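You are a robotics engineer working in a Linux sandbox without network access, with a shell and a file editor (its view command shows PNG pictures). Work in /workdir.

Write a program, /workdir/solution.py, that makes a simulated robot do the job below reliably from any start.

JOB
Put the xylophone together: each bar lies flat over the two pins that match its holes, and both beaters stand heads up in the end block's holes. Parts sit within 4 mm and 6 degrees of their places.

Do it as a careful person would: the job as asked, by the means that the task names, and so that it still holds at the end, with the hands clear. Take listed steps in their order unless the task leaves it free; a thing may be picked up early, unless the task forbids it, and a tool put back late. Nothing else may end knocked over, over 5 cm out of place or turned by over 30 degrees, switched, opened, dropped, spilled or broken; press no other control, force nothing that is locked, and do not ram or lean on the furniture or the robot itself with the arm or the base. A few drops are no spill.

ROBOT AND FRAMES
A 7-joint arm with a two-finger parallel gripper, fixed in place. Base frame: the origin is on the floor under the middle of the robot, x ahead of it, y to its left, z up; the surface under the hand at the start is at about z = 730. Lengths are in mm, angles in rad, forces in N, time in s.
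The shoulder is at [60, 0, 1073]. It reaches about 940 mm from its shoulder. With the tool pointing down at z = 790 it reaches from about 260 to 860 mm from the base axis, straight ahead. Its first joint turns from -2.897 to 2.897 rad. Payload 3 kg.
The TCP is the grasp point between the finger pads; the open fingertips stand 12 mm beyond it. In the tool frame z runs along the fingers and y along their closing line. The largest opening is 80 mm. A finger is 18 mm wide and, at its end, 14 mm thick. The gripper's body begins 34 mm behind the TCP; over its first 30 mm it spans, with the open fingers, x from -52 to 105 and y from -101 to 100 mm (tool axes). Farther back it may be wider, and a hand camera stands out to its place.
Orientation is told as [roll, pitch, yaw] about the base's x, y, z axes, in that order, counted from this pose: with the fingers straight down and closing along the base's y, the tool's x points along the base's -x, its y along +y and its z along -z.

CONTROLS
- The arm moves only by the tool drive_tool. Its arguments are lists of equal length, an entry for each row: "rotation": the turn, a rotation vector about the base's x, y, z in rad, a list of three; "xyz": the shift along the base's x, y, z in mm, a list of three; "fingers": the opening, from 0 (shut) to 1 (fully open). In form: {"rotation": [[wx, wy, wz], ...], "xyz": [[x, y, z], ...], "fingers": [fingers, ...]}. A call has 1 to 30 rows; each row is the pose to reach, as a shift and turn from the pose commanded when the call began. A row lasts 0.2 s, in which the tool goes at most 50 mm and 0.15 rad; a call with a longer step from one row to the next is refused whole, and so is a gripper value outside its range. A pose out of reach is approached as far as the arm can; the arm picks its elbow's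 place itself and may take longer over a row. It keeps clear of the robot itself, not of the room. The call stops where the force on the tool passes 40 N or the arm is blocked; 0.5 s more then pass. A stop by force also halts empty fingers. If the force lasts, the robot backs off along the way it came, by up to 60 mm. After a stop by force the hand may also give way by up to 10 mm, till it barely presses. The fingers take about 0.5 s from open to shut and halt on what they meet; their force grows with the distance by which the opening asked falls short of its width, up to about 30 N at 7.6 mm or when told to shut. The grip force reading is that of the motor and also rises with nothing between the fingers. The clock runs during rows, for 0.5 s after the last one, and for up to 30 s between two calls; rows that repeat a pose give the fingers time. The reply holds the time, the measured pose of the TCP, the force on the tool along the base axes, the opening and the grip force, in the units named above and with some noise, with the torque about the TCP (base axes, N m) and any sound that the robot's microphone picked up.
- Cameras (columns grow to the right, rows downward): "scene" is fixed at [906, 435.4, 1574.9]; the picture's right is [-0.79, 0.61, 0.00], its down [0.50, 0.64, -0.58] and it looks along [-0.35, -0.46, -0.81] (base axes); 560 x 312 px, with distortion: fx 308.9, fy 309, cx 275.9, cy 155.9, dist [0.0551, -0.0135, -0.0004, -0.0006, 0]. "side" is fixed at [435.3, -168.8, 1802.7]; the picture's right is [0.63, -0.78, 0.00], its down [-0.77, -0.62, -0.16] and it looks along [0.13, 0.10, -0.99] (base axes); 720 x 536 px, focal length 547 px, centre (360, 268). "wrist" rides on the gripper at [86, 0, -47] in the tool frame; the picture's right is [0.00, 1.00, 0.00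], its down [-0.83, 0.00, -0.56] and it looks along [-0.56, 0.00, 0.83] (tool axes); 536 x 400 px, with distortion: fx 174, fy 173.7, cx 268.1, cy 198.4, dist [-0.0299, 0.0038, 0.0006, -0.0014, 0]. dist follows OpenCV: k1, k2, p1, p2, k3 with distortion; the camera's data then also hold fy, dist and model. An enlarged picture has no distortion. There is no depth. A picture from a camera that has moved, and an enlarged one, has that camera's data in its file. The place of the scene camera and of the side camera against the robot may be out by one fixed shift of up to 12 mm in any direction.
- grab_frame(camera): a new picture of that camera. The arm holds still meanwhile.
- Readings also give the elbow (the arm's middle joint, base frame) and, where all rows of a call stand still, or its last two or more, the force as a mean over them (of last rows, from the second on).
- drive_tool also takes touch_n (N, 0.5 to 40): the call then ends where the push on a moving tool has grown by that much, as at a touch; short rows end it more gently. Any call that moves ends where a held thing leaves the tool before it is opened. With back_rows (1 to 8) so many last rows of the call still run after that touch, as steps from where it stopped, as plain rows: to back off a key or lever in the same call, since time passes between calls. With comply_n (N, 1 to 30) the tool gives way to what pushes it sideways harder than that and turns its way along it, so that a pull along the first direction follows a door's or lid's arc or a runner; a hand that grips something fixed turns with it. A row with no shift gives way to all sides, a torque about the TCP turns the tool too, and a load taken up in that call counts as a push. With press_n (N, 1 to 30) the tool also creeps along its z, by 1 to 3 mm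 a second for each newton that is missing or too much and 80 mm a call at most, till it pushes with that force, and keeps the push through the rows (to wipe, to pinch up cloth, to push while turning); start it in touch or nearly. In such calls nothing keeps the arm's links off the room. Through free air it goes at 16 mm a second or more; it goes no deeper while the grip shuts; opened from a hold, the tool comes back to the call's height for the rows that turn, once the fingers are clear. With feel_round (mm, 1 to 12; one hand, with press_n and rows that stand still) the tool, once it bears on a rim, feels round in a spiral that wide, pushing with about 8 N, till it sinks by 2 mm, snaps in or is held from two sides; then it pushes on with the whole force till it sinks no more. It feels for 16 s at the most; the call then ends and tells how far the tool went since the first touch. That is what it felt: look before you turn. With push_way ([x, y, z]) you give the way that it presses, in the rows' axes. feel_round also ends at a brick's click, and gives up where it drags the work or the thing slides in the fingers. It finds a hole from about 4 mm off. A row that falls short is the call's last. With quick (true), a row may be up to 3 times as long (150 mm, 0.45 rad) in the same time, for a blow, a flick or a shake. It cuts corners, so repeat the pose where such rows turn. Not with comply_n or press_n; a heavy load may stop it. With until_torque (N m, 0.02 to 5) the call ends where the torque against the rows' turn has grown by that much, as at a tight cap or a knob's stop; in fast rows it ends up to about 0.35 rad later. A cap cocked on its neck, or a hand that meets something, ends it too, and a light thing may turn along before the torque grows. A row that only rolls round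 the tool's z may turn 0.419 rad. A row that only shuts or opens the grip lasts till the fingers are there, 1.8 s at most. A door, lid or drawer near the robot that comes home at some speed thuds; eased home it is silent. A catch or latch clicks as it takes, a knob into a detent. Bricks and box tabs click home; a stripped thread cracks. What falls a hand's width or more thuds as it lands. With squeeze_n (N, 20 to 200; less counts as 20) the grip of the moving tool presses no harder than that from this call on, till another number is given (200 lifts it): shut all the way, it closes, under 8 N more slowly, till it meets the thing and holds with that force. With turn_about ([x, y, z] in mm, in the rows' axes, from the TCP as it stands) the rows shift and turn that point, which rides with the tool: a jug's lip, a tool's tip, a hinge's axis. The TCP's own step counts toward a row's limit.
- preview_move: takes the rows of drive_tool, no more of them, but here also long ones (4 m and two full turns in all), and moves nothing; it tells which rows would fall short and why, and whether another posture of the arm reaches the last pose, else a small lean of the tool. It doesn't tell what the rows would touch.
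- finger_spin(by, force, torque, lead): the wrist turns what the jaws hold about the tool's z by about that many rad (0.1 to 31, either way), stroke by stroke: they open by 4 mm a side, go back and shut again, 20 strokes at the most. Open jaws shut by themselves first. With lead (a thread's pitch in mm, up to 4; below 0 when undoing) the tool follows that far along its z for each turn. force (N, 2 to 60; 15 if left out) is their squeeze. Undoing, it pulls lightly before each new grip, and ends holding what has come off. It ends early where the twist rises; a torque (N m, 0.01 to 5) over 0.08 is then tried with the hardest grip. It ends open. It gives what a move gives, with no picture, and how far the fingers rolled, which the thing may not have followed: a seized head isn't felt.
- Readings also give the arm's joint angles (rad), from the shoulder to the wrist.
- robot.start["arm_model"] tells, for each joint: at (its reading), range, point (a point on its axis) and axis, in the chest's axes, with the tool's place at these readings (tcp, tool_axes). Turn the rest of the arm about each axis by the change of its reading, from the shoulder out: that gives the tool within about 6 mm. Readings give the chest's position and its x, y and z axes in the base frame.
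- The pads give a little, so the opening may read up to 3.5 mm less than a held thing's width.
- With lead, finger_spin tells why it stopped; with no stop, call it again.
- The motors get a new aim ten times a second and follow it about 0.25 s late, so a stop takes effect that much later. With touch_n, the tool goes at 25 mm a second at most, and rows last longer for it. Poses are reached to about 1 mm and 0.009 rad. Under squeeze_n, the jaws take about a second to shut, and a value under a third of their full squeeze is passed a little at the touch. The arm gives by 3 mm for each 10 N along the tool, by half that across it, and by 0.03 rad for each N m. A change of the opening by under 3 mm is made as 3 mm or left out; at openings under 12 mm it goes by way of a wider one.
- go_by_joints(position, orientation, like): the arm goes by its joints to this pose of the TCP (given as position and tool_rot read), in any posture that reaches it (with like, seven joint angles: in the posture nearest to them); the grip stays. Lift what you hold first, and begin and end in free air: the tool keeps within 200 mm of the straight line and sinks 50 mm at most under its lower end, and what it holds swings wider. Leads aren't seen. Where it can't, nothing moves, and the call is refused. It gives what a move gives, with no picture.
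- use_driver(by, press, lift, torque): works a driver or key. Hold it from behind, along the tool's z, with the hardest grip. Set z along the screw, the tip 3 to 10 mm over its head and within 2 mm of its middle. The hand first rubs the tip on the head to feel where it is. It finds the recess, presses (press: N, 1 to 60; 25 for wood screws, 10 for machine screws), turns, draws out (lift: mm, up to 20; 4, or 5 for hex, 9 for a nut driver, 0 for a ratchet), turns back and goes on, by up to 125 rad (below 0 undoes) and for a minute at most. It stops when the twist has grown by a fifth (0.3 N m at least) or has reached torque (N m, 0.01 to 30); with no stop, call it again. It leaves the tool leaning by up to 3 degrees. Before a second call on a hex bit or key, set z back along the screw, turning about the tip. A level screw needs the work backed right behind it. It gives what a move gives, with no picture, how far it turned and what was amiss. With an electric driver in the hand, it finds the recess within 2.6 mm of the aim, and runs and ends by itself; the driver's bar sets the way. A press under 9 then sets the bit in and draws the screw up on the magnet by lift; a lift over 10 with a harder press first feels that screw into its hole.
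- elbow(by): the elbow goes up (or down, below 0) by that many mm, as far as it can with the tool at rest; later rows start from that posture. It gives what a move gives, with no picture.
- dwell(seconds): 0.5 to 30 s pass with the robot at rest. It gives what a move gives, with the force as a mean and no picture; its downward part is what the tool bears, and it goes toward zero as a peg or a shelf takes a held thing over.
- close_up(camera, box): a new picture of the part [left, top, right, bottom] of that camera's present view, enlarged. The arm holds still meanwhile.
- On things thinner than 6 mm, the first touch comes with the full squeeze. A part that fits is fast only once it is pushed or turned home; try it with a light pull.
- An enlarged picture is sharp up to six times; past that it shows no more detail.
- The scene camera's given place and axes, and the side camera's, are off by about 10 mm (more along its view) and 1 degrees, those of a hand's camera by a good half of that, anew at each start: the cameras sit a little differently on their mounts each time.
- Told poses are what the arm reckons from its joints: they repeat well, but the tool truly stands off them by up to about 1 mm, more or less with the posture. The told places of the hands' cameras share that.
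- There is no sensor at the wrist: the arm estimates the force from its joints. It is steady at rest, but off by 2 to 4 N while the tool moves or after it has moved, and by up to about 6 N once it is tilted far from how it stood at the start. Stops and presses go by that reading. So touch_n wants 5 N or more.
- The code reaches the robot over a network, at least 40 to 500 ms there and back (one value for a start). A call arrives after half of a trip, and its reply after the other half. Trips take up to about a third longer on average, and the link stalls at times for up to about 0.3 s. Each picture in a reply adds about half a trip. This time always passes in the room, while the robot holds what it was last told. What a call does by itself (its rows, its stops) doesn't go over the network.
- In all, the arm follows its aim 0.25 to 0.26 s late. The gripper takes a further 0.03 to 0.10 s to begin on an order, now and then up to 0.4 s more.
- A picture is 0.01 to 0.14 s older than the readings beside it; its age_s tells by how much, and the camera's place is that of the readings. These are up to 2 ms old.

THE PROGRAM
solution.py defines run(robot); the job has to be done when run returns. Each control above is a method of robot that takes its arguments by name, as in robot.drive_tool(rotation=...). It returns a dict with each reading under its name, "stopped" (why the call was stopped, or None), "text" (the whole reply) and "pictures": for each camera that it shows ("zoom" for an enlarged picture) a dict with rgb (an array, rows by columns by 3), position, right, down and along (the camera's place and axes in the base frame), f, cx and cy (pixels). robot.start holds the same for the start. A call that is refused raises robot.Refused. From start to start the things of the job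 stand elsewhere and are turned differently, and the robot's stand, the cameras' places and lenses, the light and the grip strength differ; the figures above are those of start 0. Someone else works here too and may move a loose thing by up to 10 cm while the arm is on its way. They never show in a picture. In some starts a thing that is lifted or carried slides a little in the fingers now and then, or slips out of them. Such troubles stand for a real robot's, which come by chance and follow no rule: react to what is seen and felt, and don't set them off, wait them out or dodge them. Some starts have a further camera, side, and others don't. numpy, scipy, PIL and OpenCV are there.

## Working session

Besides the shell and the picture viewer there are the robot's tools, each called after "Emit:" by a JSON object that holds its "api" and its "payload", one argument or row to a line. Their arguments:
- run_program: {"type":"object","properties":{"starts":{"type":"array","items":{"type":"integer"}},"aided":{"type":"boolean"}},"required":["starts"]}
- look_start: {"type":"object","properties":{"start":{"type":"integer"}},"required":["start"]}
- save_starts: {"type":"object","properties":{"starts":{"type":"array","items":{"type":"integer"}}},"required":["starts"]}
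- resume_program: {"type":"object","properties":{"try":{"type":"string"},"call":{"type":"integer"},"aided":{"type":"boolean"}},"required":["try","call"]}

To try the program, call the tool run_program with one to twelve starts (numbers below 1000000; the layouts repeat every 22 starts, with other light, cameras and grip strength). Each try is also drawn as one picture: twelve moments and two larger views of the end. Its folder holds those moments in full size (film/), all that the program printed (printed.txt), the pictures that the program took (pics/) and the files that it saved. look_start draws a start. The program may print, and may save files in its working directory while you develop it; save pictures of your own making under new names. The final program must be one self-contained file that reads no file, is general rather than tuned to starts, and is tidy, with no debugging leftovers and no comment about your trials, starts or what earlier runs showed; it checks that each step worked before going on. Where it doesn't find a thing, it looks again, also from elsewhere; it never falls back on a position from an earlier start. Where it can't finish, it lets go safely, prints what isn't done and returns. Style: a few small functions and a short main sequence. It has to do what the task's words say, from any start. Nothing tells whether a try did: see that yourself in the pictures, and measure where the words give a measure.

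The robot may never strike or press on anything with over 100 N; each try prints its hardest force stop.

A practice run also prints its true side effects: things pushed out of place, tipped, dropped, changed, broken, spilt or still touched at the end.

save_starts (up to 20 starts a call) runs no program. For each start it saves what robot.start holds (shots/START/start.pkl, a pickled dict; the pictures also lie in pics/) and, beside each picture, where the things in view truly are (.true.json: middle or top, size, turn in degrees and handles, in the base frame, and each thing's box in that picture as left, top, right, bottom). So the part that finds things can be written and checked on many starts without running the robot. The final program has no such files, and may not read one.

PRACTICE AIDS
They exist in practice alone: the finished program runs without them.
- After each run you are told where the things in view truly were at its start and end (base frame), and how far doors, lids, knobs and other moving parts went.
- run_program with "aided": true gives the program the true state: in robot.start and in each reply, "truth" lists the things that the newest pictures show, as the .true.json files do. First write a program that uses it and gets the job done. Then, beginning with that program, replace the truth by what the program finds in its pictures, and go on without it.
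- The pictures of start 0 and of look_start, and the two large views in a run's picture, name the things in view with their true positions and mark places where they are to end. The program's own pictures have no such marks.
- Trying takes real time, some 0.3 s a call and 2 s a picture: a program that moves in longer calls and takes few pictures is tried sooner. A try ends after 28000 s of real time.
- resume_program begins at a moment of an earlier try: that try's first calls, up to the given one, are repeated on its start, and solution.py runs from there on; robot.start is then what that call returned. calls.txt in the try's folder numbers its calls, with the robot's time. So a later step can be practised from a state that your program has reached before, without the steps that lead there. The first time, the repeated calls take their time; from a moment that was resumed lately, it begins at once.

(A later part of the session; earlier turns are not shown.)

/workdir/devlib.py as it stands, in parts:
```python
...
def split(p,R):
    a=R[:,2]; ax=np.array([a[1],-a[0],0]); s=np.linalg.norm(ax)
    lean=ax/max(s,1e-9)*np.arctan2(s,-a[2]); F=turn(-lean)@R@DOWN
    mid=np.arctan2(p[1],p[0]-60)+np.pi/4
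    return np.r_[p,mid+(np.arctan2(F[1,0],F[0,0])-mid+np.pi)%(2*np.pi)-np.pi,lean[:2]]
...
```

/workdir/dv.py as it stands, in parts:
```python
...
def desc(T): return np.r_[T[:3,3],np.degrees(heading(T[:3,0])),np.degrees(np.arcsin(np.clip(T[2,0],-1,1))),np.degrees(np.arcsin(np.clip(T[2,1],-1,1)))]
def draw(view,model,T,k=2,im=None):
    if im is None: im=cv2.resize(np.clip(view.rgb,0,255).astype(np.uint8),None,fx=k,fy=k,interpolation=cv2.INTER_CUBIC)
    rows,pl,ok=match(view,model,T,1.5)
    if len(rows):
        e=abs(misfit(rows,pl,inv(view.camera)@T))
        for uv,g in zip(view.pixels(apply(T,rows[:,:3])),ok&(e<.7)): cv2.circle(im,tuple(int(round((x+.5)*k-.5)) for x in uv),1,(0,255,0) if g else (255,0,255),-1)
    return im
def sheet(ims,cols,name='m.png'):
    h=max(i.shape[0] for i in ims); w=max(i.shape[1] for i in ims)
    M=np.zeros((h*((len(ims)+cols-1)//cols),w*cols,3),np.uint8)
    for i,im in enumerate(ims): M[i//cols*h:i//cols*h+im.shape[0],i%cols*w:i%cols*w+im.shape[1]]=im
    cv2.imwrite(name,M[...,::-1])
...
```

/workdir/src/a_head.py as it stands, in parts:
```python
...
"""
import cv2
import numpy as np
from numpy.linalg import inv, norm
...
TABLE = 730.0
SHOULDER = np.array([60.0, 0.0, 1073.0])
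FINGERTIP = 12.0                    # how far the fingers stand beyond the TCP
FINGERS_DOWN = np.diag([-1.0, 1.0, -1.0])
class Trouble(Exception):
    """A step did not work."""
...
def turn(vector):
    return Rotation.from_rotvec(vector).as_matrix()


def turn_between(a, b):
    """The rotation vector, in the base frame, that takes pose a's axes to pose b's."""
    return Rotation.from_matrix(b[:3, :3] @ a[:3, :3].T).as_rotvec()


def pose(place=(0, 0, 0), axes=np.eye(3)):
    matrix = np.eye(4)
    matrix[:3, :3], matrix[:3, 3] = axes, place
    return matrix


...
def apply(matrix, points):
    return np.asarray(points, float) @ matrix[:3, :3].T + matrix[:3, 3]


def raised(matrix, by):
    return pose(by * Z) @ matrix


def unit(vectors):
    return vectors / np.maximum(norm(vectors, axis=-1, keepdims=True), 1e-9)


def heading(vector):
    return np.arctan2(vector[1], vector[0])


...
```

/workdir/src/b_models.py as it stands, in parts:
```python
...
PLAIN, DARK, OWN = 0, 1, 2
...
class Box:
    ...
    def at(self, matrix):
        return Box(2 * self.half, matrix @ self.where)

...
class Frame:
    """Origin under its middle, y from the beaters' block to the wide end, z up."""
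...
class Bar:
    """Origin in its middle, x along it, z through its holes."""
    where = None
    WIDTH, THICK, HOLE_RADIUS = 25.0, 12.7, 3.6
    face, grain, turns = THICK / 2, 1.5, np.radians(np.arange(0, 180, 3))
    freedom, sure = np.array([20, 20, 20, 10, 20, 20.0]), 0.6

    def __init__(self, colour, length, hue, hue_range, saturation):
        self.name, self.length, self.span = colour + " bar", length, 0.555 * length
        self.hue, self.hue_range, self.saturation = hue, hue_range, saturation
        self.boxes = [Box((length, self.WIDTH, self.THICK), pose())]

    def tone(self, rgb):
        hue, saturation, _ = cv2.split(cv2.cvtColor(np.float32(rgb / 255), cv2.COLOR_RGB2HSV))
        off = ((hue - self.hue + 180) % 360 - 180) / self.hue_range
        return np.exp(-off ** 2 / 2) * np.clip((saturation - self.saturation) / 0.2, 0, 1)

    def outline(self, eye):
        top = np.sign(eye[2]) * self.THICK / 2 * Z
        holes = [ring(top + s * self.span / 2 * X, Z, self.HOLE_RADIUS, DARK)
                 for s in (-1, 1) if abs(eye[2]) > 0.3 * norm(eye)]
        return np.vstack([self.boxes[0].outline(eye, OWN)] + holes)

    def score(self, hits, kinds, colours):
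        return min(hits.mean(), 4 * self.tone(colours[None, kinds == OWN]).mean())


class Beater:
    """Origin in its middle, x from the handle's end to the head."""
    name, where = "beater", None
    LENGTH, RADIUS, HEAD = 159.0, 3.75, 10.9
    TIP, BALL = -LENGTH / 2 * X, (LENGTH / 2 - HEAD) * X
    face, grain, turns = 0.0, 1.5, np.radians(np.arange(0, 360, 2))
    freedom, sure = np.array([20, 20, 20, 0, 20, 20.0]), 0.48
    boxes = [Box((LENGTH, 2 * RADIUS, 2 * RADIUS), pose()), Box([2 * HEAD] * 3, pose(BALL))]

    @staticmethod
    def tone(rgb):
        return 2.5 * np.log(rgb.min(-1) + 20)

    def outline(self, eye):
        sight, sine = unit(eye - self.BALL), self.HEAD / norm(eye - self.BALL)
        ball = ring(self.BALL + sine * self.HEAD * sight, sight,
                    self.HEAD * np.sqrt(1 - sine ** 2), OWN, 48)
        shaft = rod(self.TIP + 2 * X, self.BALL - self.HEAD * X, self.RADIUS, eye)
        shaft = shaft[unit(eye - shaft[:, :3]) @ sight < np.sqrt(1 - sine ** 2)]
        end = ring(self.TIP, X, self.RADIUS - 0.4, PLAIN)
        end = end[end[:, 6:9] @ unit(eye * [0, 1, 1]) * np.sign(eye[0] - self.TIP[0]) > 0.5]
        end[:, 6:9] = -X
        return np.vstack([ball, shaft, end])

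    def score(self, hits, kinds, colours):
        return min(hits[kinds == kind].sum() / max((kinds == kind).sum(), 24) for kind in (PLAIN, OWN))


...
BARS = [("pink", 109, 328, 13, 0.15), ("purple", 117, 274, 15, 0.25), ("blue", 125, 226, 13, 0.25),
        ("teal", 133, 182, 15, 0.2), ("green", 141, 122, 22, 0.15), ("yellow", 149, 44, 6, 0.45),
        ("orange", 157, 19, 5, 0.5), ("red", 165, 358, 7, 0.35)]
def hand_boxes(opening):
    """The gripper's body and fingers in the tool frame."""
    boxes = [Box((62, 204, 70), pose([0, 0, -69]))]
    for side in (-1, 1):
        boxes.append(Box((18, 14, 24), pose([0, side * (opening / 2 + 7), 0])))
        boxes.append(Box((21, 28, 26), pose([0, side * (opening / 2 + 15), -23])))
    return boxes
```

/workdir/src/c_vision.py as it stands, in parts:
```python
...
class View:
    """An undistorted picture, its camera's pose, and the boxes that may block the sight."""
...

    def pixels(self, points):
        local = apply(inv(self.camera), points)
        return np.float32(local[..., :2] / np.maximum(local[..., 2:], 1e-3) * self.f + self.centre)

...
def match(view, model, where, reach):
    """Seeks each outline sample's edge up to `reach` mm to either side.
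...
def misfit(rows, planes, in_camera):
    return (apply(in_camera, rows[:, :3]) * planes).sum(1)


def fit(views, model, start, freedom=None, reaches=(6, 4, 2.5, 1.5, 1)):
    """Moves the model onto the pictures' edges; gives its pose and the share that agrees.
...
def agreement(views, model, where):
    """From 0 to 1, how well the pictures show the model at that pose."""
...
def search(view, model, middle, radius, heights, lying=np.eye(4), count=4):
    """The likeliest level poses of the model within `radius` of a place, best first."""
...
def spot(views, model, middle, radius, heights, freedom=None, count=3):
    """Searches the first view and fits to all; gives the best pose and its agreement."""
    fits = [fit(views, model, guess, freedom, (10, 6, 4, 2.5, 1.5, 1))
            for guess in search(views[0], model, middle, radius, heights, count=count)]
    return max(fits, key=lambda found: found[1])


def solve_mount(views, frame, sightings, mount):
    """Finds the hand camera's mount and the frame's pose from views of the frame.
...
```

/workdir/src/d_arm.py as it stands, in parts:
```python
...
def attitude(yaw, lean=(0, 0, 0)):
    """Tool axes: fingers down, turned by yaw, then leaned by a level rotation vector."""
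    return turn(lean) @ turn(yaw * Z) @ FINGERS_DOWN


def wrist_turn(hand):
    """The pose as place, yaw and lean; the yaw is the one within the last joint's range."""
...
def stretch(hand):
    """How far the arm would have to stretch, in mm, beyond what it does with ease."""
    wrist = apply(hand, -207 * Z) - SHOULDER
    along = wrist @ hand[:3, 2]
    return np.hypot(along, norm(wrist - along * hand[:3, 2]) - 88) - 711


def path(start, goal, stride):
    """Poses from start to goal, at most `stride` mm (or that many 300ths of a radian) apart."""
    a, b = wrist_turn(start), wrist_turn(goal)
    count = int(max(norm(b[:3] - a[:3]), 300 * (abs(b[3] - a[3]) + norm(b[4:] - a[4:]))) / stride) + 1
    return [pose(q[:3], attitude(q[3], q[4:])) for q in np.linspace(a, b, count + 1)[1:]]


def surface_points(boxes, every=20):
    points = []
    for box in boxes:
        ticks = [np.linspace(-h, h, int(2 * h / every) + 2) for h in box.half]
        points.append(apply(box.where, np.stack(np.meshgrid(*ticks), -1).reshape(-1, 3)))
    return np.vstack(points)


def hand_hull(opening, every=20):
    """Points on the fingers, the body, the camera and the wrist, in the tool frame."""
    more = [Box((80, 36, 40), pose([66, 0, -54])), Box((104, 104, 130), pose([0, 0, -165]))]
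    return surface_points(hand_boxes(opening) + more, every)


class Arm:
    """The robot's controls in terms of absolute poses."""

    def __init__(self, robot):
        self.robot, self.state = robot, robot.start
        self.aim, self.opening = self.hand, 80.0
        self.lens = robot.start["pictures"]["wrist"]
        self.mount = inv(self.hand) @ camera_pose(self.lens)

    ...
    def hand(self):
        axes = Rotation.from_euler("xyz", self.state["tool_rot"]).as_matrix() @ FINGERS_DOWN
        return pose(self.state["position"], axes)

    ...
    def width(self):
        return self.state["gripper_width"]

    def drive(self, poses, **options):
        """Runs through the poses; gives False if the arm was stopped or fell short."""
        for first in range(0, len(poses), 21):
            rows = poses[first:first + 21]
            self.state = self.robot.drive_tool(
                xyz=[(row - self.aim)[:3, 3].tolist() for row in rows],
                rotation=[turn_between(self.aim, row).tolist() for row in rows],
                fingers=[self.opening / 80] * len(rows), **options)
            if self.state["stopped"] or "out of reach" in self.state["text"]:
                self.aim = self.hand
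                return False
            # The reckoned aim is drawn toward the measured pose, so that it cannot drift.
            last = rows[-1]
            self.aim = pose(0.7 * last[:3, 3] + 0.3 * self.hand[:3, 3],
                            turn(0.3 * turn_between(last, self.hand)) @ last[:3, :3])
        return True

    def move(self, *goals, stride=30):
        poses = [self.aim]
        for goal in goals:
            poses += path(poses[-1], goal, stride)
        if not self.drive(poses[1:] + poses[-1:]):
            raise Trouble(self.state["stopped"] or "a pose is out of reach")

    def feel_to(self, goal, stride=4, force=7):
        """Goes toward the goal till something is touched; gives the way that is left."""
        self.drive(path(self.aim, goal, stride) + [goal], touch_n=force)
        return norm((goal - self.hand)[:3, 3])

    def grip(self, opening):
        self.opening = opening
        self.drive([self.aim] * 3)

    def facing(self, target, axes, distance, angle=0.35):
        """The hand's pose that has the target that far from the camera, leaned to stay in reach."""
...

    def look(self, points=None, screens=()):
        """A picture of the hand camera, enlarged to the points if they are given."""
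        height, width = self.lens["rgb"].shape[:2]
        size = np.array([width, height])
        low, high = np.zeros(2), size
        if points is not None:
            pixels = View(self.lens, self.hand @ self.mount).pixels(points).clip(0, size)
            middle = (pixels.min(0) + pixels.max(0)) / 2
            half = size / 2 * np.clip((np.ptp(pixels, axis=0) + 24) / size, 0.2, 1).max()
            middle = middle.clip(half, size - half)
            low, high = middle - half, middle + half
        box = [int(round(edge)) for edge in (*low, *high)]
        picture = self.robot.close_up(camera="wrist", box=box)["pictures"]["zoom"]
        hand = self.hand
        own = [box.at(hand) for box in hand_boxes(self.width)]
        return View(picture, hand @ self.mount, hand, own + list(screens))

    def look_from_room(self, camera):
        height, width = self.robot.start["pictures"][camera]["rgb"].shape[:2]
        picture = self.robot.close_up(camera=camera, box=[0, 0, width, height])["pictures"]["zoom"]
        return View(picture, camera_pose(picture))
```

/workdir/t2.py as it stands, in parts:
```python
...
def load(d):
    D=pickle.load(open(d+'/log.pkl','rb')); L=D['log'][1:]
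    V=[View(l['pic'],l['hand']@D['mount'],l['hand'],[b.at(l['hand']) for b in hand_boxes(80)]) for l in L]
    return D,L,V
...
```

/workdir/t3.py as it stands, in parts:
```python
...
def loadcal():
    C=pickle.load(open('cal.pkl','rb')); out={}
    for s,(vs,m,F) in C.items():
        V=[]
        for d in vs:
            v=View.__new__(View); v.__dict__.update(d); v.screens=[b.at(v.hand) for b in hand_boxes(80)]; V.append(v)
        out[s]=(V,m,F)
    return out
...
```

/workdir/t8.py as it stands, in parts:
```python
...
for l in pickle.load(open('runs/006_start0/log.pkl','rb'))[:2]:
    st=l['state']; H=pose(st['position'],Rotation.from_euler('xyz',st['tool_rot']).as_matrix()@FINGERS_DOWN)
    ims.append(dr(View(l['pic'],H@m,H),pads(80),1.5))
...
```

```bash
cd /workdir; python - <<'EOF'
p='src/b_models.py'; s=open(p).read()
s=s.replace('''    """The gripper's body and fingers in the tool frame."""
    boxes = [Box((62, 204, 70), pose([0, 0, -69]))]''','''    """The ridge of the gripper's body, and its fingers, in the tool frame."""
    boxes = [Box((18, 204, 70), pose([0, 0, -69]))]''')
open(p,'w').write(s)
EOF
cat > t7.py <<'EOF'
from t3 import *
C=loadcal(); V,m,F=C[0]; B=Beater()
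def views(r):
    out=[]
    for l in pickle.load(open(f'runs/{r}_start0/log.pkl','rb')):
        st=l['state']; H=pose(st['position'],Rotation.from_euler('xyz',st['tool_rot']).as_matrix()@FINGERS_DOWN)
        out.append(View(l['pic'],H@m,H,[b.at(H) for b in hand_boxes(st['gripper_width'])]))
    return out
A=views('006'); D=views('007'); ims=[]
def rep(v,T):
    rows,pl,ok=match(v,B,T,1.2); e=misfit(rows,pl,inv(v.camera)@T); n=pl@(inv(v.camera)@T)[:3,:3]; o=-e*np.sign((n*rows[:,6:9]).sum(1))
    ball=rows[:,9]==OWN; end=rows[:,6]==-1; sh=~ball&~end
    return [round(float(np.median(o[ok&k])),2) if (ok&k).any() else None for k in (ball,sh&(rows[:,0]>0),sh&(rows[:,0]<0),end)]
for R,Hd in ((3.75,10.9),(4.0,11.0)):
  Beater.RADIUS,Beater.HEAD=R,Hd; Beater.BALL=(79.5-Hd)*X; ims=[]
  for v,g in ((D[0],pose([-6,0,0])),(D[4],pose([-6,0,0])),(A[15],pose([5,0,0])),(A[16],pose([5,0,0])),(A[17],pose([5,0,0]))):
    T,a=fit([v],B,v.hand@g,[20,1,1,0,0,0],(4,2.5,1.5,1)); G=inv(v.hand)@T
    print(G[:3,3],round(a,2),rep(v,T),end=' | ')
    T,a=fit([v],B,T,None,(1.5,1)); G=inv(v.hand)@T
    print(G[:3,3],1000*turn_between(g,G),round(a,2),rep(v,T))
    ims.append(draw(v,B,T))
  for s,(V,m_,F_) in C.items():
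    for vi in (11,14):
        v=V[vi]; T,a=spot([v],B,apply(F_,[116,285 if vi<12 else -285,0]),30,[762],count=1); print('  ',s,desc(inv(F_)@T),round(a,2),rep(v,T))
sheet(ims[:4],2)
EOF
python t7.py
```

```text
[-5.21 -0.4  -2.16] 0.69 [-0.09, 0.13, 0.08, 0.21] | [-5.39 -0.43 -1.94] [ 0.   -4.51  1.68] 0.67 [-0.01, 0.18, -0.01, -0.01]
[-4.31 -0.4  -3.05] 0.72 [0.0, 0.11, -0.08, None] | [-4.28  0.08 -5.23] [ -0.   -32.25  -7.32] 0.73 [0.01, 0.02, -0.02, None]
[ 5.98 -0.03 -2.26] 0.89 [-0.03, 0.29, 0.47, -0.48] | [ 5.99 -0.3  -1.98] [-0.    4.46  4.89] 0.89 [-0.03, 0.33, 0.06, -0.06]
[ 5.97 -0.25 -2.14] 0.95 [-0.05, 0.23, 0.41, -0.05] | [ 5.97 -0.45 -2.05] [-0.    0.46  4.33] 0.95 [-0.02, 0.24, 0.08, -0.02]
[ 5.99 -0.25 -2.25] 0.92 [0.01, 0.02, 0.08, -0.39] | [ 6.   -0.34 -2.03] [0.   4.3  2.29] 0.92 [-0.02, 0.05, 0.02, -0.03]
   0 [114.49 285.93  22.07  90.05   0.21   0.  ] 0.54 [-0.0, 0.22, 0.21, -0.1]
   0 [ 115.72 -284.29   22.16  -90.01    0.04    0.  ] 0.85 [-0.01, 0.03, 0.0, -0.01]
   2 [115.34 284.44  20.84  90.31   0.49  -0.  ] 0.9 [-0.0, 0.12, 0.13, -0.06]
   2 [ 115.51 -285.18   21.14  -89.86   -0.37    0.  ] 0.92 [0.01, 0.0, 0.05, -0.02]
   6 [114.93 284.37  21.    90.41   0.44   0.  ] 0.77 [0.02, 0.09, 0.1, -0.03]
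   6 [ 115.39 -286.07   21.34  -89.25   -0.71    0.01] 0.56 [0.01, -1.02, -0.03, 0.02]
   20 [115.18 285.18  21.68  90.05   0.07  -0.  ] 0.9 [0.0, 0.1, 0.11, -0.06]
   20 [ 115.32 -285.35   21.31  -89.85   -0.29    0.  ] 0.85 [-0.0, 0.0, 0.02, -0.03]
[-5.49 -0.39 -1.21] 0.69 [-0.02, 0.01, 0.08, 0.68] | [-5.59 -0.35 -1.42] [ 0.   -7.41  0.07] 0.67 [0.01, 0.02, -0.05, 0.03]
[-4.47 -0.46 -2.41] 0.71 [0.02, -0.09, -0.21, None] | [-4.43 -0.54 -1.44] [-0.   15.24  0.85] 0.77 [0.02, -0.04, -0.02, None]
[ 5.93 -0.14 -1.62] 0.89 [0.01, 0.1, 0.19, -0.21] | [ 5.96 -0.26 -1.56] [0.   2.91 2.91] 0.89 [-0.02, 0.11, 0.02, -0.07]
[ 5.96 -0.29 -1.67] 0.95 [-0.06, 0.03, 0.19, 0.14] | [ 5.93 -0.38 -1.63] [-0.   -2.07  1.94] 0.96 [0.01, 0.05, 0.04, -0.02]
[ 5.96 -0.29 -1.61] 0.92 [0.04, -0.16, -0.05, -0.12] | [ 5.98 -0.31 -1.61] [0.   2.29 0.45] 0.92 [0.0, -0.16, -0.07, 0.01]
   0 [114.81 286.73  22.02  89.91  -0.83  -0.  ] 0.88 [0.01, 0.17, 0.35, -0.09]
   0 [ 115.73 -285.11   21.88  -89.45   -0.58    0.  ] 0.81 [-0.0, -0.2, -0.08, 0.04]
   2 [115.47 285.14  20.48  89.97  -0.01  -0.  ] 0.9 [-0.0, -0.1, -0.1, 0.05]
   2 [ 115.63 -285.79   20.69  -89.6    -0.79    0.  ] 0.92 [-0.01, -0.17, -0.12, 0.02]
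   6 [114.89 285.13  20.83  89.77  -0.07   0.  ] 0.77 [0.02, -0.04, 0.02, -0.02]
   6 [ 115.52 -286.45   21.17  -89.07   -0.93    0.02] 0.6 [-0.03, -0.08, -0.25, 0.14]
   20 [115.37 285.79  21.2   89.81  -0.33  -0.  ] 0.9 [-0.01, -0.09, -0.11, 0.31]
   20 [ 115.42 -285.85   20.91  -89.62   -0.61    0.  ] 0.85 [-0.02, -0.2, -0.12, 0.11]
```

View /workdir/m.png

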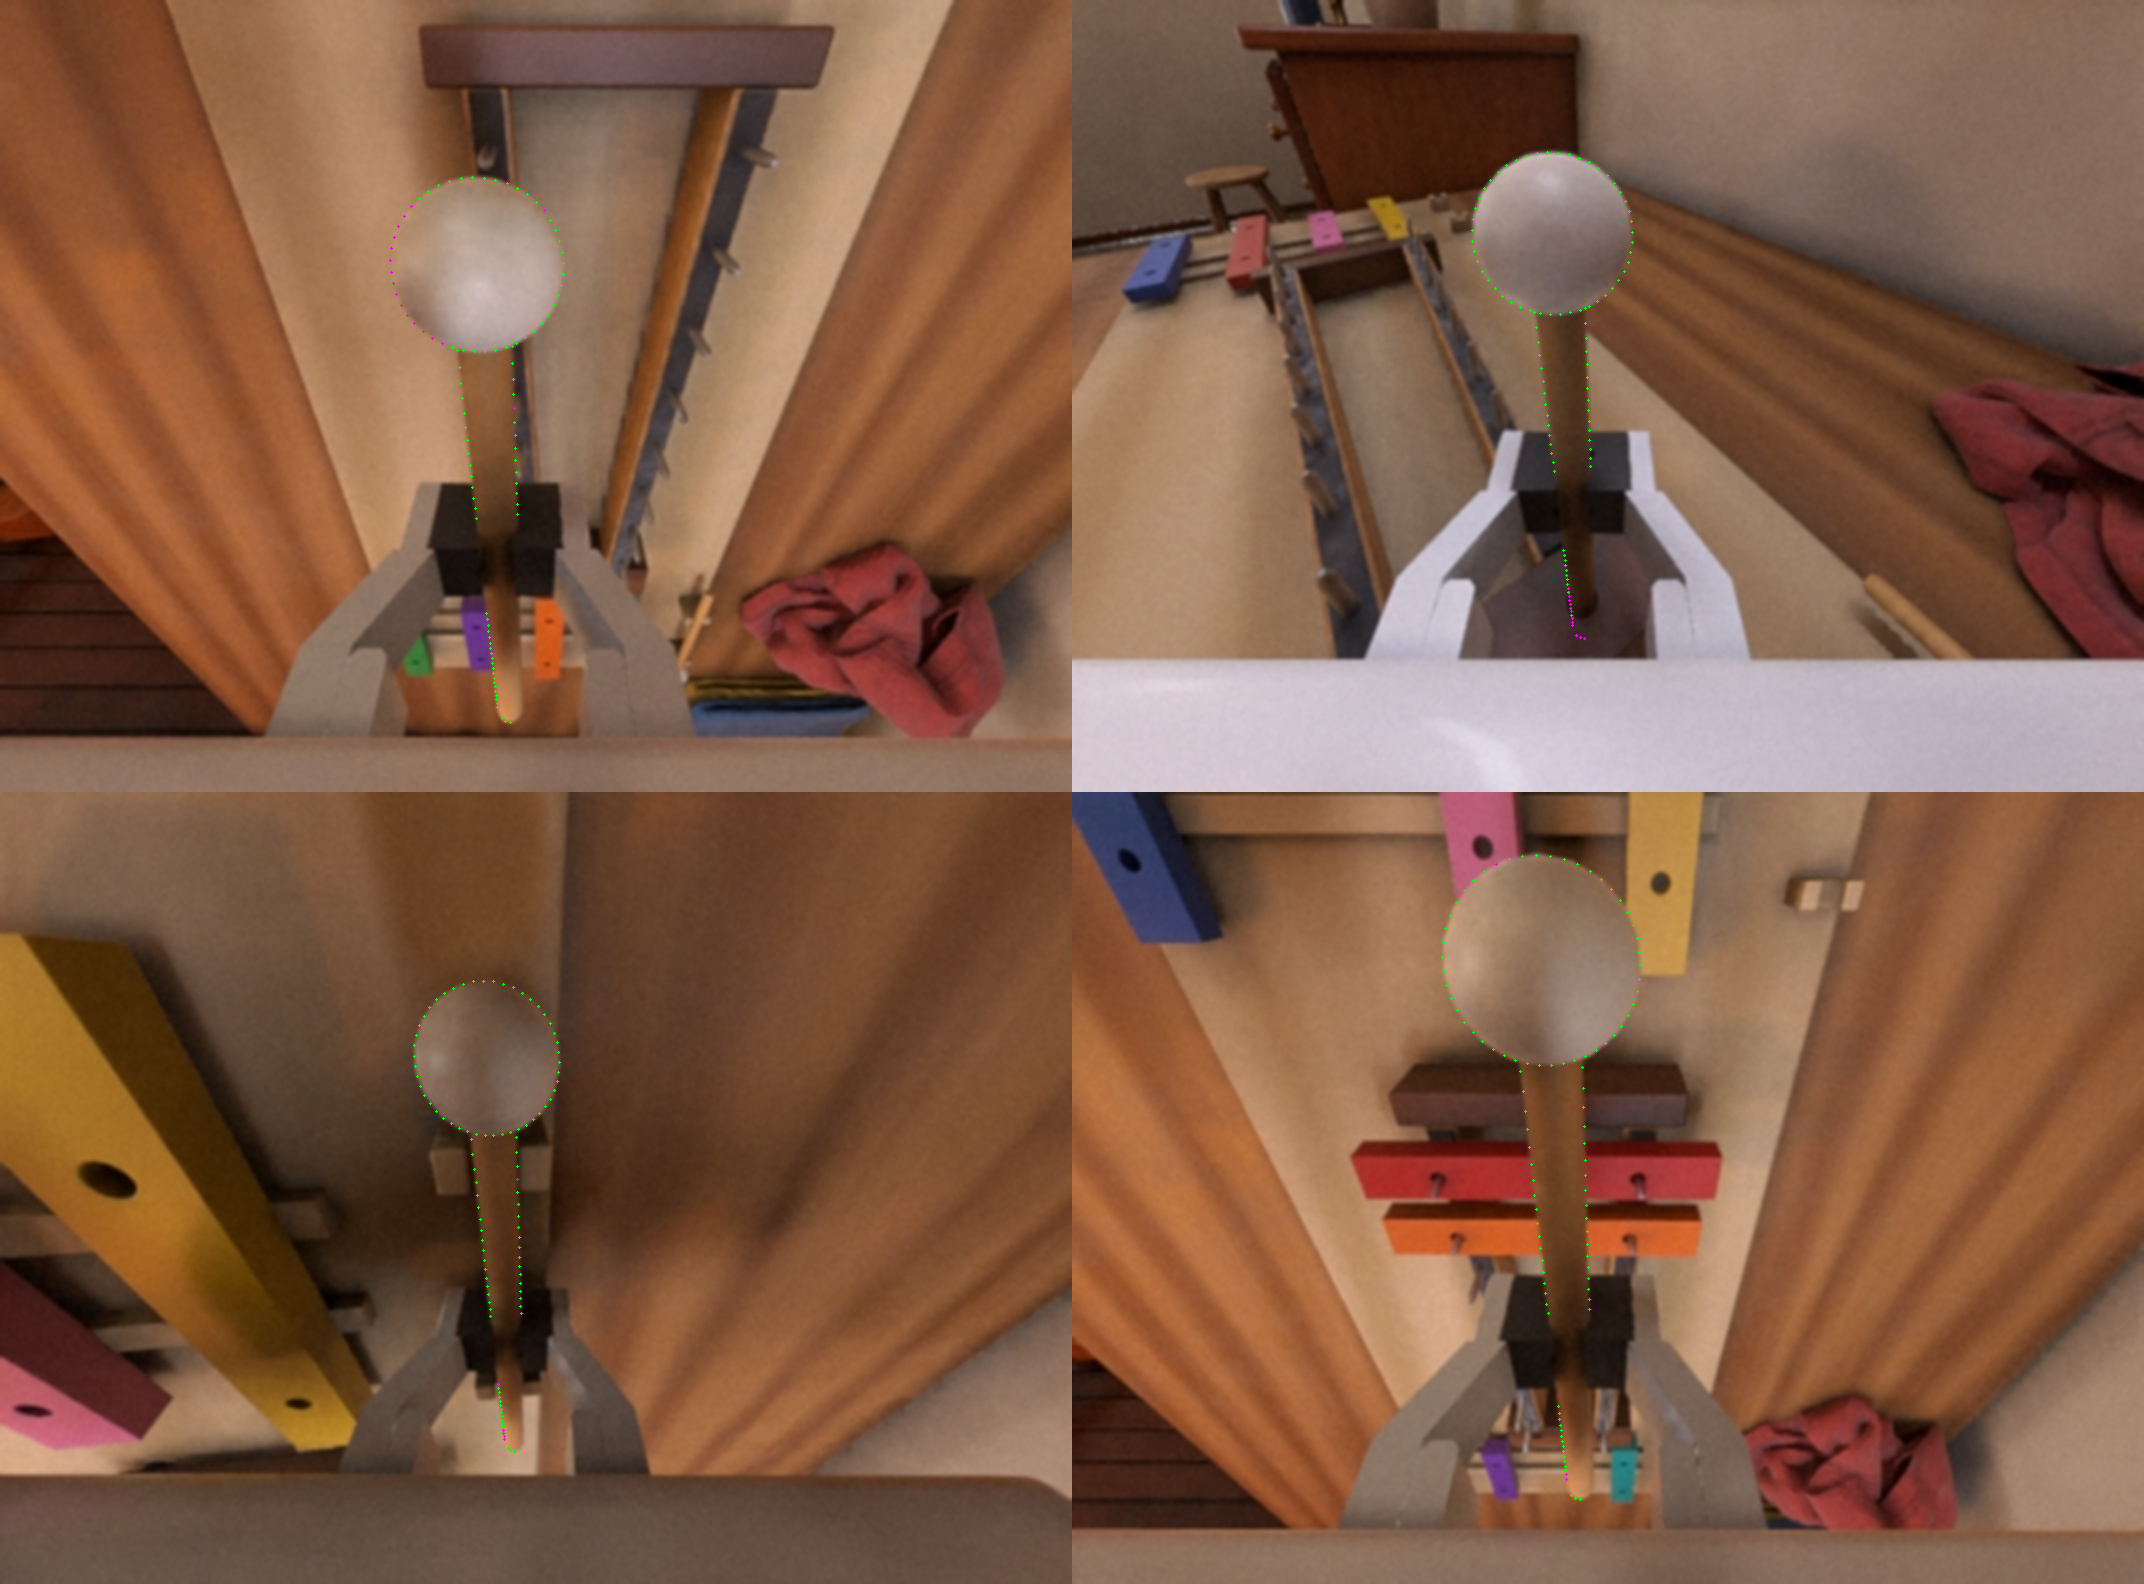

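```bash
cd /workdir; python - <<'EOF'
p='src/b_models.py'; s=open(p).read()
s=s.replace("LENGTH, RADIUS, HEAD = 159.0, 3.75, 10.9","LENGTH, RADIUS, HEAD = 159.2, 3.95, 11.0")
s=s.replace('''        boxes.append(Box((18, 14, 24), pose([0, side * (opening / 2 + 7), 0])))
        boxes.append(Box((21, 28, 26), pose([0, side * (opening / 2 + 15), -23])))''','''        boxes.append(Box((18, 14, 19), pose([0, side * (opening / 2 + 7), FINGERTIP - 9.5])))
        boxes.append(Box((21, 21, 28), pose([0, side * (opening / 2 + 18.5), -21])))''')
s=s.replace('''    freedom, sure = np.array([20, 20, 20, 10, 20, 20.0]), 0.6
''','''    freedom, sure = np.array([20, 20, 20, 10, 20, 20.0]), 0.6
    play = np.array([20, 1, 20, 0, 20, 0.3])        # its freedom between the fingers
''')
s=s.replace('''    freedom, sure = np.array([20, 20, 20, 0, 20, 20.0]), 0.48
''','''    freedom, sure = np.array([20, 20, 20, 0, 20, 20.0]), 0.48
    play = np.array([20, 1, 4, 0, 1, 0.1])
''')
open(p,'w').write(s)

p='src/d_arm.py'; s=open(p).read()
i=s.index('def hand_hull'); j=s.index('class Arm')
s=s[:i]+'''@lru_cache
def hand_hull(opening):
    """Points on the fingers and, with room to spare, on the body, camera and wrist."""
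    bulk = [Box((72, 212, 76), pose([0, 0, -69])), Box((165, 56, 56), pose([26, 0, -59])),
            Box((110, 110, 130), pose([0, 0, -165]))]
    return np.vstack([surface_points(hand_boxes(opening)[1:], 3), surface_points(bulk, 9)])


'''+s[j:]
s=s.replace('''    def grip(self, opening):''','''    def can_reach(self, goal):
        rows = path(self.aim, goal, 150)
        reply = self.robot.preview_move(**self.rows(rows))
        print(reply)
        return True

    def grip(self, opening):''')
s=s.replace('''            self.state = self.robot.drive_tool(
                xyz=[(row - self.aim)[:3, 3].tolist() for row in rows],
                rotation=[turn_between(self.aim, row).tolist() for row in rows],
                fingers=[self.opening / 80] * len(rows), **options)
''','''            self.state = self.robot.drive_tool(**self.rows(rows), **options)
''')
s=s.replace('''    def drive(self, poses, **options):''','''    def rows(self, poses):
        return dict(xyz=[(row - self.aim)[:3, 3].tolist() for row in poses],
                    rotation=[turn_between(self.aim, row).tolist() for row in poses],
                    fingers=[self.opening / 80] * len(poses))

    def drive(self, poses, **options):''')
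open(p,'w').write(s)
p='src/a_head.py'; s=open(p).read()
s=s.replace('import cv2\n','from functools import lru_cache\nfrom itertools import product\n\nimport cv2\n')
open(p,'w').write(s)
EOF
cat > src/e_job.py <<'EOF'


# ---------------------------------------------------------------- the workplace

class Bench:
    """The arm, what is known of the things, and the ways to look at them and get to them."""

    def __init__(self, robot):
        self.arm, self.frame = Arm(robot), Frame()
        self.bars, self.beaters = [Bar(*row) for row in BARS], [Beater(), Beater()]
        self.held, self.hold = None, None           # the part in the hand, and its pose there

    def solids(self, *but):
        for part, seat in self.frame.fitted.items():
            part.where = self.frame.where @ seat
        return [box.at(thing.where) for thing in [self.frame] + self.bars + self.beaters
                if thing.where is not None and thing not in (self.held, *but) for box in thing.boxes]

    def clearance(self, hand, opening, *but):
        """The least distance from the hand to the things and to the board they are on."""
        points = apply(hand, hand_hull(opening))
        floor = min([self.frame.where[2, 3]] + [outline_of(part)[:, 2].min() for part in but])
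        near = [box for box in self.solids(*but) if box.distance(hand[:3, 3]) < 260]
        return min([points[:, 2].min() - floor] + [box.distance(points).min() for box in near])

    def travel(self, goal):
        """Goes to the goal, over everything that is in the way."""
        arm, points = self.arm, hand_hull(80)[::5]
        if self.held:
            points = np.vstack([points, apply(self.hold, surface_points(self.held.boxes))])
        level = TABLE + 12 if self.frame.where is None else self.frame.where[2, 3]
        posts = [part.where[:3, 3] for part in self.beaters if part is not self.held
                 and part.where is not None and part.where[2, 0] > 0.5]
        rows, height = [arm.aim] + path(arm.aim, goal, 35), 0
        for row in rows:
            swept = apply(row, points)
            least = np.full(len(swept), level + Frame.PIN_TOP + 12)
            for post in posts:
                least[norm((swept - post)[:, :2], axis=1) < 25] = post[2] + Beater.LENGTH / 2 + 15
            if (least > swept[:, 2]).any():
                height = max(height, row[2, 3] + (least - swept[:, 2]).max())
        arm.move(*[raised(row, max(height - row[2, 3], 0)) for row in rows], goal, stride=42)

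    def look_at(self, *things, margin=10):
        """A picture from where the hand is, enlarged to the things."""
        points = np.vstack([outline_of(thing) for thing in things])
        points = np.vstack([points + margin * way for way in (X, -X, Y, -Y)])
        return self.arm.look(points)

    def overview(self, place, yaw=0.0, distance=300):
        along = heading(place - SHOULDER if self.frame.where is None else self.frame.where[:3, 0])
        self.travel(self.arm.facing(place, attitude(along + yaw), distance, 0.4))
        return self.arm.look()

    # The frame

    def find_frame(self):
        """Takes hints from every camera in turn and looks at each from above."""
        arm, frame = self.arm, self.frame
        heights = TABLE + np.array([0, 12, 24])
        for camera in sorted(arm.robot.start["pictures"], key=("side", "scene", "wrist").index):
            view = arm.look() if camera == "wrist" else arm.look_from_room(camera)
            for hint in search(view, frame, SHOULDER + 300 * X, 700, heights[1:2], count=2):
                place = apply(hint, frame.face * Z)
                where, score = spot([self.overview(place)], frame, place, 130, heights, ANY_WAY)
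                if score > frame.sure:
                    frame.where = levelled(where)
                    return
        raise Trouble("the frame is not to be seen")

    def calibrate(self):
        """Looks at the frame from many sides, to learn how the camera sits on the hand."""
        arm, frame = self.arm, self.frame
        views, sightings = [], []
        for y, yaw, lean, distance in CALIBRATION:
            axes = attitude(heading(frame.where[:3, 0]) + yaw, frame.where[:3, :3] @ lean)
            self.travel(arm.facing(apply(frame.where, [0, y, frame.FELT]), axes, distance))
            view = self.look_at(frame)
            heights = frame.where[2, 3] + np.array([-15, 0, 15])
            where, score = spot([view], frame, frame.where[:3, 3], 45, heights, ANY_WAY)
            if score > frame.sure:
                views.append(view)
                sightings.append(where)
        if len(views) < 6:
            raise Trouble("too few views show the frame")
        mount, where = solve_mount(views, frame, sightings, arm.mount)
        if min(agreement([view], frame, where) for view in views) < frame.sure:
            raise Trouble("the views of the frame disagree")
        arm.mount, frame.where = mount, where

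    def see_frame(self, view):
        """Brings the frame's pose up to date; gives False if the picture doesn't show it there."""
        if self.held:
            view = view.behind([box.at(view.hand @ self.hold) for box in self.held.boxes])
        where, score = fit([view], self.frame, self.frame.where, FLAT, (4, 2.5, 1.5, 1))
        if score > self.frame.sure:
            self.frame.where = where
        return score > self.frame.sure

    def find_frame_again(self):
        frame = self.frame
        for yaw in (0, 0.6, -0.6):
            view = self.overview(apply(frame.where, frame.face * Z), yaw, 270)
            if self.held:
                view = view.behind([box.at(view.hand @ self.hold) for box in self.held.boxes])
            if self.see_frame(view):
                return
            where, score = spot([view], frame, frame.where[:3, 3], 150, [frame.where[2, 3]], FLAT, 6)
            if score > frame.sure:
                frame.where = where
                return
        raise Trouble("the frame is lost")

    # The loose parts

    def see_part(self, part, view, middle, radius, heights=(15,)):
        """Searches the picture for the part; gives whether it was found."""
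        heights = self.frame.where[2, 3] + np.array(heights)
        where, score = spot([view], part, middle, radius, heights)
        twins = [other for other in self.beaters if part in self.beaters and other is not part
                 and other.where is not None and norm((other.where - where)[:3, 3]) < 12]
        if score > part.sure and not twins:
            part.where = where
            return True
        return False

    def survey(self):
        """Looks the bench over, from more and more places, till every part is found."""
        for number, (x, y, yaw) in enumerate(SURVEY):
            missing = [part for part in self.bars + self.beaters if part.where is None]
            if not missing:
                return
            place = apply(self.frame.where, [x, y, 15])
            view = self.overview(place, yaw)
            for part in missing:
                self.see_part(part, view, place, 210, (15,) if number < 2 else (0, 20, 50))

    def confirm(self, part):
        """Looks at the part from where the hand is; gives False if it isn't where it was."""
        view = self.look_at(part, margin=20)
        where, score = fit([view], part, part.where, None, (8, 5, 3, 1.5, 1))
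        if score > part.sure:
            part.where = where
        return score > part.sure

    def find_again(self, part, place):
        """Searches round the place, then everywhere."""
        part.where = None
        for yaw in (0, 0.7):
            if self.see_part(part, self.overview(place, yaw, 260), place, 170, (0, 15, 32, 50, 70)):
                return
        self.survey()
        if part.where is None:
            raise Trouble("it is not to be seen")

    def see_in_hand(self, view):
        """Measures how the held part sits in the fingers, where it may have slid."""
        part, start = self.held, view.hand @ self.hold
        where, score = fit([view], part, start, part.play, (4, 2.5, 1.5, 1))
        if score < part.sure + 0.15:
            slides = [view.hand @ pose([x, 0, z], turn(angle * Y)) @ self.hold for x, z, angle
                      in product(range(-24, 25, 4), range(-6, 7, 3), np.arange(-0.4, 0.41, 0.05))]
            slides.sort(key=lambda slid: -agreement([view], part, slid))
            fits = [fit([view], part, slid, part.play, (2.5, 1.5, 1)) for slid in slides[:6]]
            where, score = max([(where, score)] + fits, key=lambda found: found[1])
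        if score < part.sure:
            raise Trouble("it is not seen in the hand")
        self.hold = inv(view.hand) @ where


ANY_WAY, FLAT = [20] * 6, [20, 20, 0, 0, 0, 20]
# along the frame, the hand's yaw and lean, the camera's distance
CALIBRATION = [(-70, 1.57, 0 * X, 160), (-80, 0, 0.5 * X, 180), (-80, 0, 0 * X, 140),
               (0, 0, -0.45 * Y, 200), (0, 0, 0.35 * Y, 180), (80, 0, 0 * X, 140),
               (80, 0, -0.5 * X, 180), (70, -1.57, 0 * X, 160)]
# places round the frame, and the hand's yaw
SURVEY = [(0, 290, 0), (0, -290, 0), (0, 0, 0), (120, -290, 0.5), (120, 0, 0), (120, 260, -0.5),
          (-170, 260, 0.5), (-170, 0, 0), (-170, -290, -0.5)]


def outline_of(thing):
    return apply(thing.where, surface_points(thing.boxes, 200))


def levelled(where):
    return pose(where[:3, 3], turn(heading(where[:3, 0]) * Z))


def awkwardness(bench, hand):
    """Grows as the last joint nears its stop and the camera sticks out from the bench."""
    twist = wrist_turn(hand)[3] - heading(hand[:3, 3] - SHOULDER) - np.pi / 4
    return 50 * max(abs(twist) - 2.5, 0) + 0.03 * norm(apply(inv(bench.frame.where) @ hand, 100 * X))


# ---------------------------------------------------------------- picking up

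def bar_grasps(bar):
    """Ways to take a bar across its middle, as (cost, the hand's pose, the opening)."""
    along = bar.where[:3, 0]
    face = 1 + np.argmax(abs(bar.where[2, 1:3]))
    down = -bar.where[:3, face] * np.sign(bar.where[2, face])
    height, width = (bar.THICK, bar.WIDTH) if face == 2 else (bar.WIDTH, bar.THICK)
    if down[2] < -0.995:
        along, down = unit(along * [1, 1, 0]), -Z
    for way, shift, pitch, room in product((1, -1), (0, -14, 14, -28, 28),
                                           np.arange(-0.36, 0.37, 0.06), (18, 8)):
        axes = np.c_[way * along, np.cross(down, way * along), down] @ turn(pitch * Y)
        place = bar.where[:3, 3] + shift * along - (height / 2 + 3 + 4 * abs(pitch)) * down
        yield 60 * abs(pitch) + abs(shift) + 18 - room, pose(place, axes), width + room


def beater_grasps(beater):
    """Ways to take a beater by its shaft, with its head on the camera's side."""
    along = beater.where[:3, 0]
    if abs(along[2]) < 0.03:
        along = unit(along * [1, 1, 0])
    across = unit(np.cross(along, Z))
    for reach, roll, short in product((86, 94, 102), np.arange(-0.4, 0.41, 0.04), (1, 4, 7)):
        axes = np.c_[along, across, np.cross(along, across)] @ turn(roll * X)
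        place = apply(beater.where, beater.TIP) + reach * along - short * axes[:, 2]
        yield 30 * abs(roll) + reach - 86 + 3 * short, pose(place, axes), 17.0


def plan_grasp(bench, part):
    """The best grasp that is in reach and has room."""
    grasps = bar_grasps(part) if isinstance(part, Bar) else beater_grasps(part)
    grasps = [(cost + awkwardness(bench, hand), hand, opening)
              for cost, hand, opening in grasps if stretch(hand) < 0]
    for _, hand, opening in sorted(grasps, key=lambda grasp: grasp[0]):
        if bench.clearance(hand, opening, part) > 0.8:
            return hand, opening
    raise Trouble("there is no room to take it")


def pick_up(bench, part):
    arm = bench.arm
    if part.where is None:
        bench.find_again(part, apply(bench.frame.where, 30 * Z))
    for _ in range(4):
        grasp, arm.opening = plan_grasp(bench, part)
        bench.travel(raised(grasp, 65))
        before = part.where
        if not bench.confirm(part):
            bench.find_again(part, before[:3, 3])
        elif norm((part.where - before)[:3, 3]) < 12:
            break
    else:
        raise Trouble("it is not seen clearly")
    grasp, arm.opening = plan_grasp(bench, part)
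    arm.move(grasp @ pose(-24 * Z))
    if arm.feel_to(grasp) > 4:
        raise Trouble("the fingers met something")
    arm.grip(0)
    if arm.width < 3:
        raise Trouble("the fingers are empty")
    bench.held, bench.hold = part, inv(grasp) @ part.where
    if isinstance(part, Beater):
        bench.hold = pose(bench.hold[:3, 3])
    arm.move(raised(grasp, 50), stride=12)


# ---------------------------------------------------------------- putting in

def line_up(bench, seat, lift):
    """Brings the held part `lift` mm over its seat, by what the camera sees of both."""
    arm, frame = bench.arm, bench.frame

    def goal():
        return raised(frame.where @ seat, lift) @ inv(bench.hold)

    bench.travel(goal())
    for _ in range(5):
        view = arm.look()
        bench.see_in_hand(view)
        if not bench.see_frame(view):
            bench.find_frame_again()
            bench.travel(goal())
            continue
        ends = surface_points(bench.held.boxes, 200)
        if norm(apply(arm.hand @ bench.hold, ends) - apply(goal() @ bench.hold, ends), axis=1).max() < 3:
            return
        arm.move(goal())
    raise Trouble("it does not line up")


def seat_bar(bench, bar):
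    """Lowers the bar over the pins that match its holes, as far as the fingers have room."""
    arm, frame = bench.arm, bench.frame
    if abs(bench.hold[2, 2]) < 0.5:
        raise Trouble("it is held on edge")
    slot = np.argmin(abs(frame.SPANS - bar.span))
    # A bar is alike at both ends and faces: its axes are counted so that the camera faces the robot.
    bench.hold = bench.hold @ pose(axes=np.diag(np.sign([-bench.hold[0, 0], bench.hold[0, 0] * bench.hold[2, 2],
                                                         -bench.hold[2, 2]])))
    seat = pose([0, frame.SLOTS[slot], frame.FELT + bar.THICK / 2])
    line_up(bench, seat, frame.PIN_TOP - frame.FELT + 12)
    goal = frame.where @ seat @ inv(bench.hold)
    short = next(gap for gap in np.arange(0.5, 17, 0.5)
                 if gap > 16 or bench.clearance(raised(goal, gap), 32) > 0.8)
    arm.move(raised(goal, frame.PIN_TOP - frame.FELT + 4), stride=5)
    if arm.feel_to(raised(goal, short), stride=2) + short > 16:
        raise Trouble("it does not go over the pins")
    arm.grip(32)
    bench.held, frame.fitted[bar] = None, seat
    arm.move(raised(goal, 70), stride=15)


def beater_seat(bench):
    """A free hole, the farther one first, and the beater's turn in it that suits the arm best."""
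    frame, seats = bench.frame, []
    taken = [seat[:2, 3] for seat in frame.fitted.values()]
    holes = [hole for hole in frame.HOLES if all(norm(hole[:2] - place) > 5 for place in taken)]
    hole = max(holes, key=lambda hole: norm(apply(frame.where, hole) - SHOULDER))
    for angle in np.radians(np.arange(50, 135, 5)):
        seat = pose(hole + (Beater.LENGTH / 2 - frame.HOLE_DEPTH) * Z, turn(angle * Z) @ turn(np.pi / 2 * Y)
                    @ turn(np.pi * Z))
        hand = frame.where @ seat @ inv(bench.hold)
        seats.append((min(bench.clearance(hand, 24), 3) - 0.2 * max(stretch(hand) + 10, 0) - 0.1 * angle, seat))
    return max(seats, key=lambda found: found[0])[1]


def stand_beater(bench, beater):
    """Lowers the beater, head up, to the bottom of a hole in the end block."""
    arm, frame = bench.arm, bench.frame
    bench.see_in_hand(arm.look())
    seat = beater_seat(bench)
    line_up(bench, seat, frame.HOLE_DEPTH + 10)
    goal = frame.where @ seat @ inv(bench.hold)
    arm.move(raised(goal, frame.HOLE_DEPTH + 4), stride=3)
    if arm.feel_to(raised(goal, -4), stride=1.5) > 10:
        raise Trouble("it does not go into the hole")
    arm.grip(24)
    bench.held, frame.fitted[beater] = None, seat
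    arm.move(arm.aim @ pose(-50 * Z), stride=10)


def sits_right(bench, part, view):
    """Measures a fitted part against its seat; one that is off counts as loose again."""
    frame = bench.frame
    seat = frame.where @ frame.fitted[part]
    hidden = view.behind(bench.solids(part, frame) + [box.at(frame.where) for box in frame.ends])
    where, score = fit([hidden], part, seat, None, (5, 3, 1.5, 1))
    off, slant = norm((where - seat)[:3, 3]), norm(np.cross(where[:3, 0], seat[:3, 0]))
    if score > part.sure and off < 3.5 and slant < np.radians(5):
        return True
    del frame.fitted[part]
    part.where = where
    return False


def recover(bench):
    """Gets the hand clear after a mishap; what it still holds stays in it."""
    arm = bench.arm
    if bench.held and arm.width < 3:
        bench.held.where, bench.held = arm.hand @ bench.hold, None
    if not bench.held:
        arm.grip(max(arm.width + 8, 20))
    arm.drive(path(arm.aim, raised(arm.aim, 45), 10))


def fit_part(bench, part):
    for _ in range(4):
        try:
            if bench.held is not part:
                pick_up(bench, part)
            (seat_bar if isinstance(part, Bar) else stand_beater)(bench, part)
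            view = bench.arm.look()
            bench.see_frame(view)
            if sits_right(bench, part, view):
                return
            print(f"{part.name}: it does not sit right")
        except Trouble as trouble:
            print(f"{part.name}: {trouble}")
            recover(bench)


def run(robot):
    bench = Bench(robot)
    bench.find_frame()
    bench.calibrate()
    bench.survey()
    for part in bench.bars[::2] + bench.bars[1::2] + bench.beaters:
        fit_part(bench, part)
    bench.overview(apply(bench.frame.where, 40 * Z))
EOF
python - <<'EOF'
p='/workdir/src/c_vision.py'; s=open(p).read()
s=s.replace('''    def pixels(self, points):''','''    def behind(self, screens):
        other = copy(self)
        other.screens = self.screens + screens
        return other

    def pixels(self, points):''')
open(p,'w').write(s)
p='/workdir/src/a_head.py'; s=open(p).read()
s=s.replace('from functools','from copy import copy\nfrom functools')
open(p,'w').write(s)
p='/workdir/src/d_arm.py'; s=open(p).read()
s=s.replace("def look(self, points=None, screens=()):","def look(self, points=None):").replace("own + list(screens))","own)")
open(p,'w').write(s)
EOF
cat > devtail.py <<'EOF'


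# ======== development only
import pickle, traceback, sys
_run, _fit, _LOG = run, fit, []
def _d(T): return ' '.join(f'{x:.1f}' for x in np.r_[T[:3,3],np.degrees(heading(T[:3,0])),np.degrees(np.arcsin(np.clip(T[2,0],-1,1))),np.degrees(np.arcsin(np.clip(T[2,1],-1,1)))])
_OUT=[]
def _say(*a): _OUT.append(' '.join(map(str,a)))
def fit(views, model, start, freedom=None, reaches=(6, 4, 2.5, 1.5, 1)):
    T,a=_fit(views,model,start,freedom,reaches); who=sys._getframe(1).f_code.co_name
    if who not in('<listcomp>','spot'):
        extra=''
        if who=='see_in_hand': extra='hand '+_d(inv(views[0].hand)@T)
        _say(f'    {who} {model.name} {a:.2f} [{_d(T)}] moved [{_d(inv(start)@T)}]',extra)
    return T,a
_spot=spot
def spot(*a,**k):
    T,s=_spot(*a,**k); _say(f'    spot {a[1].name} {s:.2f} [{_d(T)}]'); return T,s
_print=print
def print(*a): _say('!!',*a); _print(*a)
class _R:
    def __init__(s,r): s.r=r; s.start=r.start; s.Refused=r.Refused; s.truth={}
    def __getattr__(s,n):
        def call(**k):
            r=getattr(s.r,n)(**k); q=dict(r)
            if 'pictures' in q: q['pictures']={c:dict(p,rgb=cv2.imencode('.png',p['rgb'])[1]) for c,p in q['pictures'].items()}
            _LOG.append((n,k,q)); f=sys._getframe(1); st=[]
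            while f and len(st)<4:
                if f.f_code.co_name not in('drive','look','run'): st.append(f.f_code.co_name)
                f=f.f_back
            if n=='close_up':
                _say(len(_LOG),'look','<'.join(st[:3]),round(r['pictures']['zoom']['f']))
                for t in r.get('truth') or []:
                    key=t['name']; v=(t['centre'],t['yaw'],t['tilt'])
                    if v not in s.truth.setdefault(key,[]): s.truth[key].append(v); _say('       TRUE',key,*v)
            else: _say(len(_LOG),n,'<'.join(st[:3]),len(k.get('xyz',[])),'t',r.get('time'),r.get('position'),r.get('contact_force'),'w',r.get('gripper_width'),'q',np.round(r.get('joint angles',[]),1).tolist(),(r['stopped'] or '')[:90],'REACH' if 'out of reach' in r['text'] else '',*[l for l in r['text'].split('\n') if 'sound' in l or 'heard' in l])
            return r
        return call
def run(robot):
    try: _run(_R(robot))
    except Exception: print(traceback.format_exc())
    finally:
        if not getattr(robot,'replay',0):
            open('trace.txt','w').write('\n'.join(_OUT)+'\n'); pickle.dump((robot.start,_LOG),open('log.pkl','wb'))
EOF
cat > mk.sh <<'EOF'
#!/bin/bash
cd /workdir; cat src/*.py > solution.py; [ "$1" = final ] || cat devtail.py >> solution.py; python -c "import ast;ast.parse(open('solution.py').read())"; wc -l solution.py
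EOF
chmod +x mk.sh; ./mk.sh
python - <<'EOF'
from dv import *
for a in (0,55):
    R=turn(np.radians(a)*Z)@turn(np.pi/2*Y)@turn(np.pi*Z); print(R)
print(turn(-np.radians(35)*Z)@attitude(-np.pi/2,(np.pi/2,0,0)))
EOF
```

```text
1040 solution.py
[[-0. -0.  1.]
 [ 0. -1.  0.]
 [ 1.  0.  0.]]
[[-0.    0.82  0.57]
 [-0.   -0.57  0.82]
 [ 1.    0.    0.  ]]
[[-0.    0.82  0.57]
 [ 0.   -0.57  0.82]
 [ 1.    0.   -0.  ]]
```

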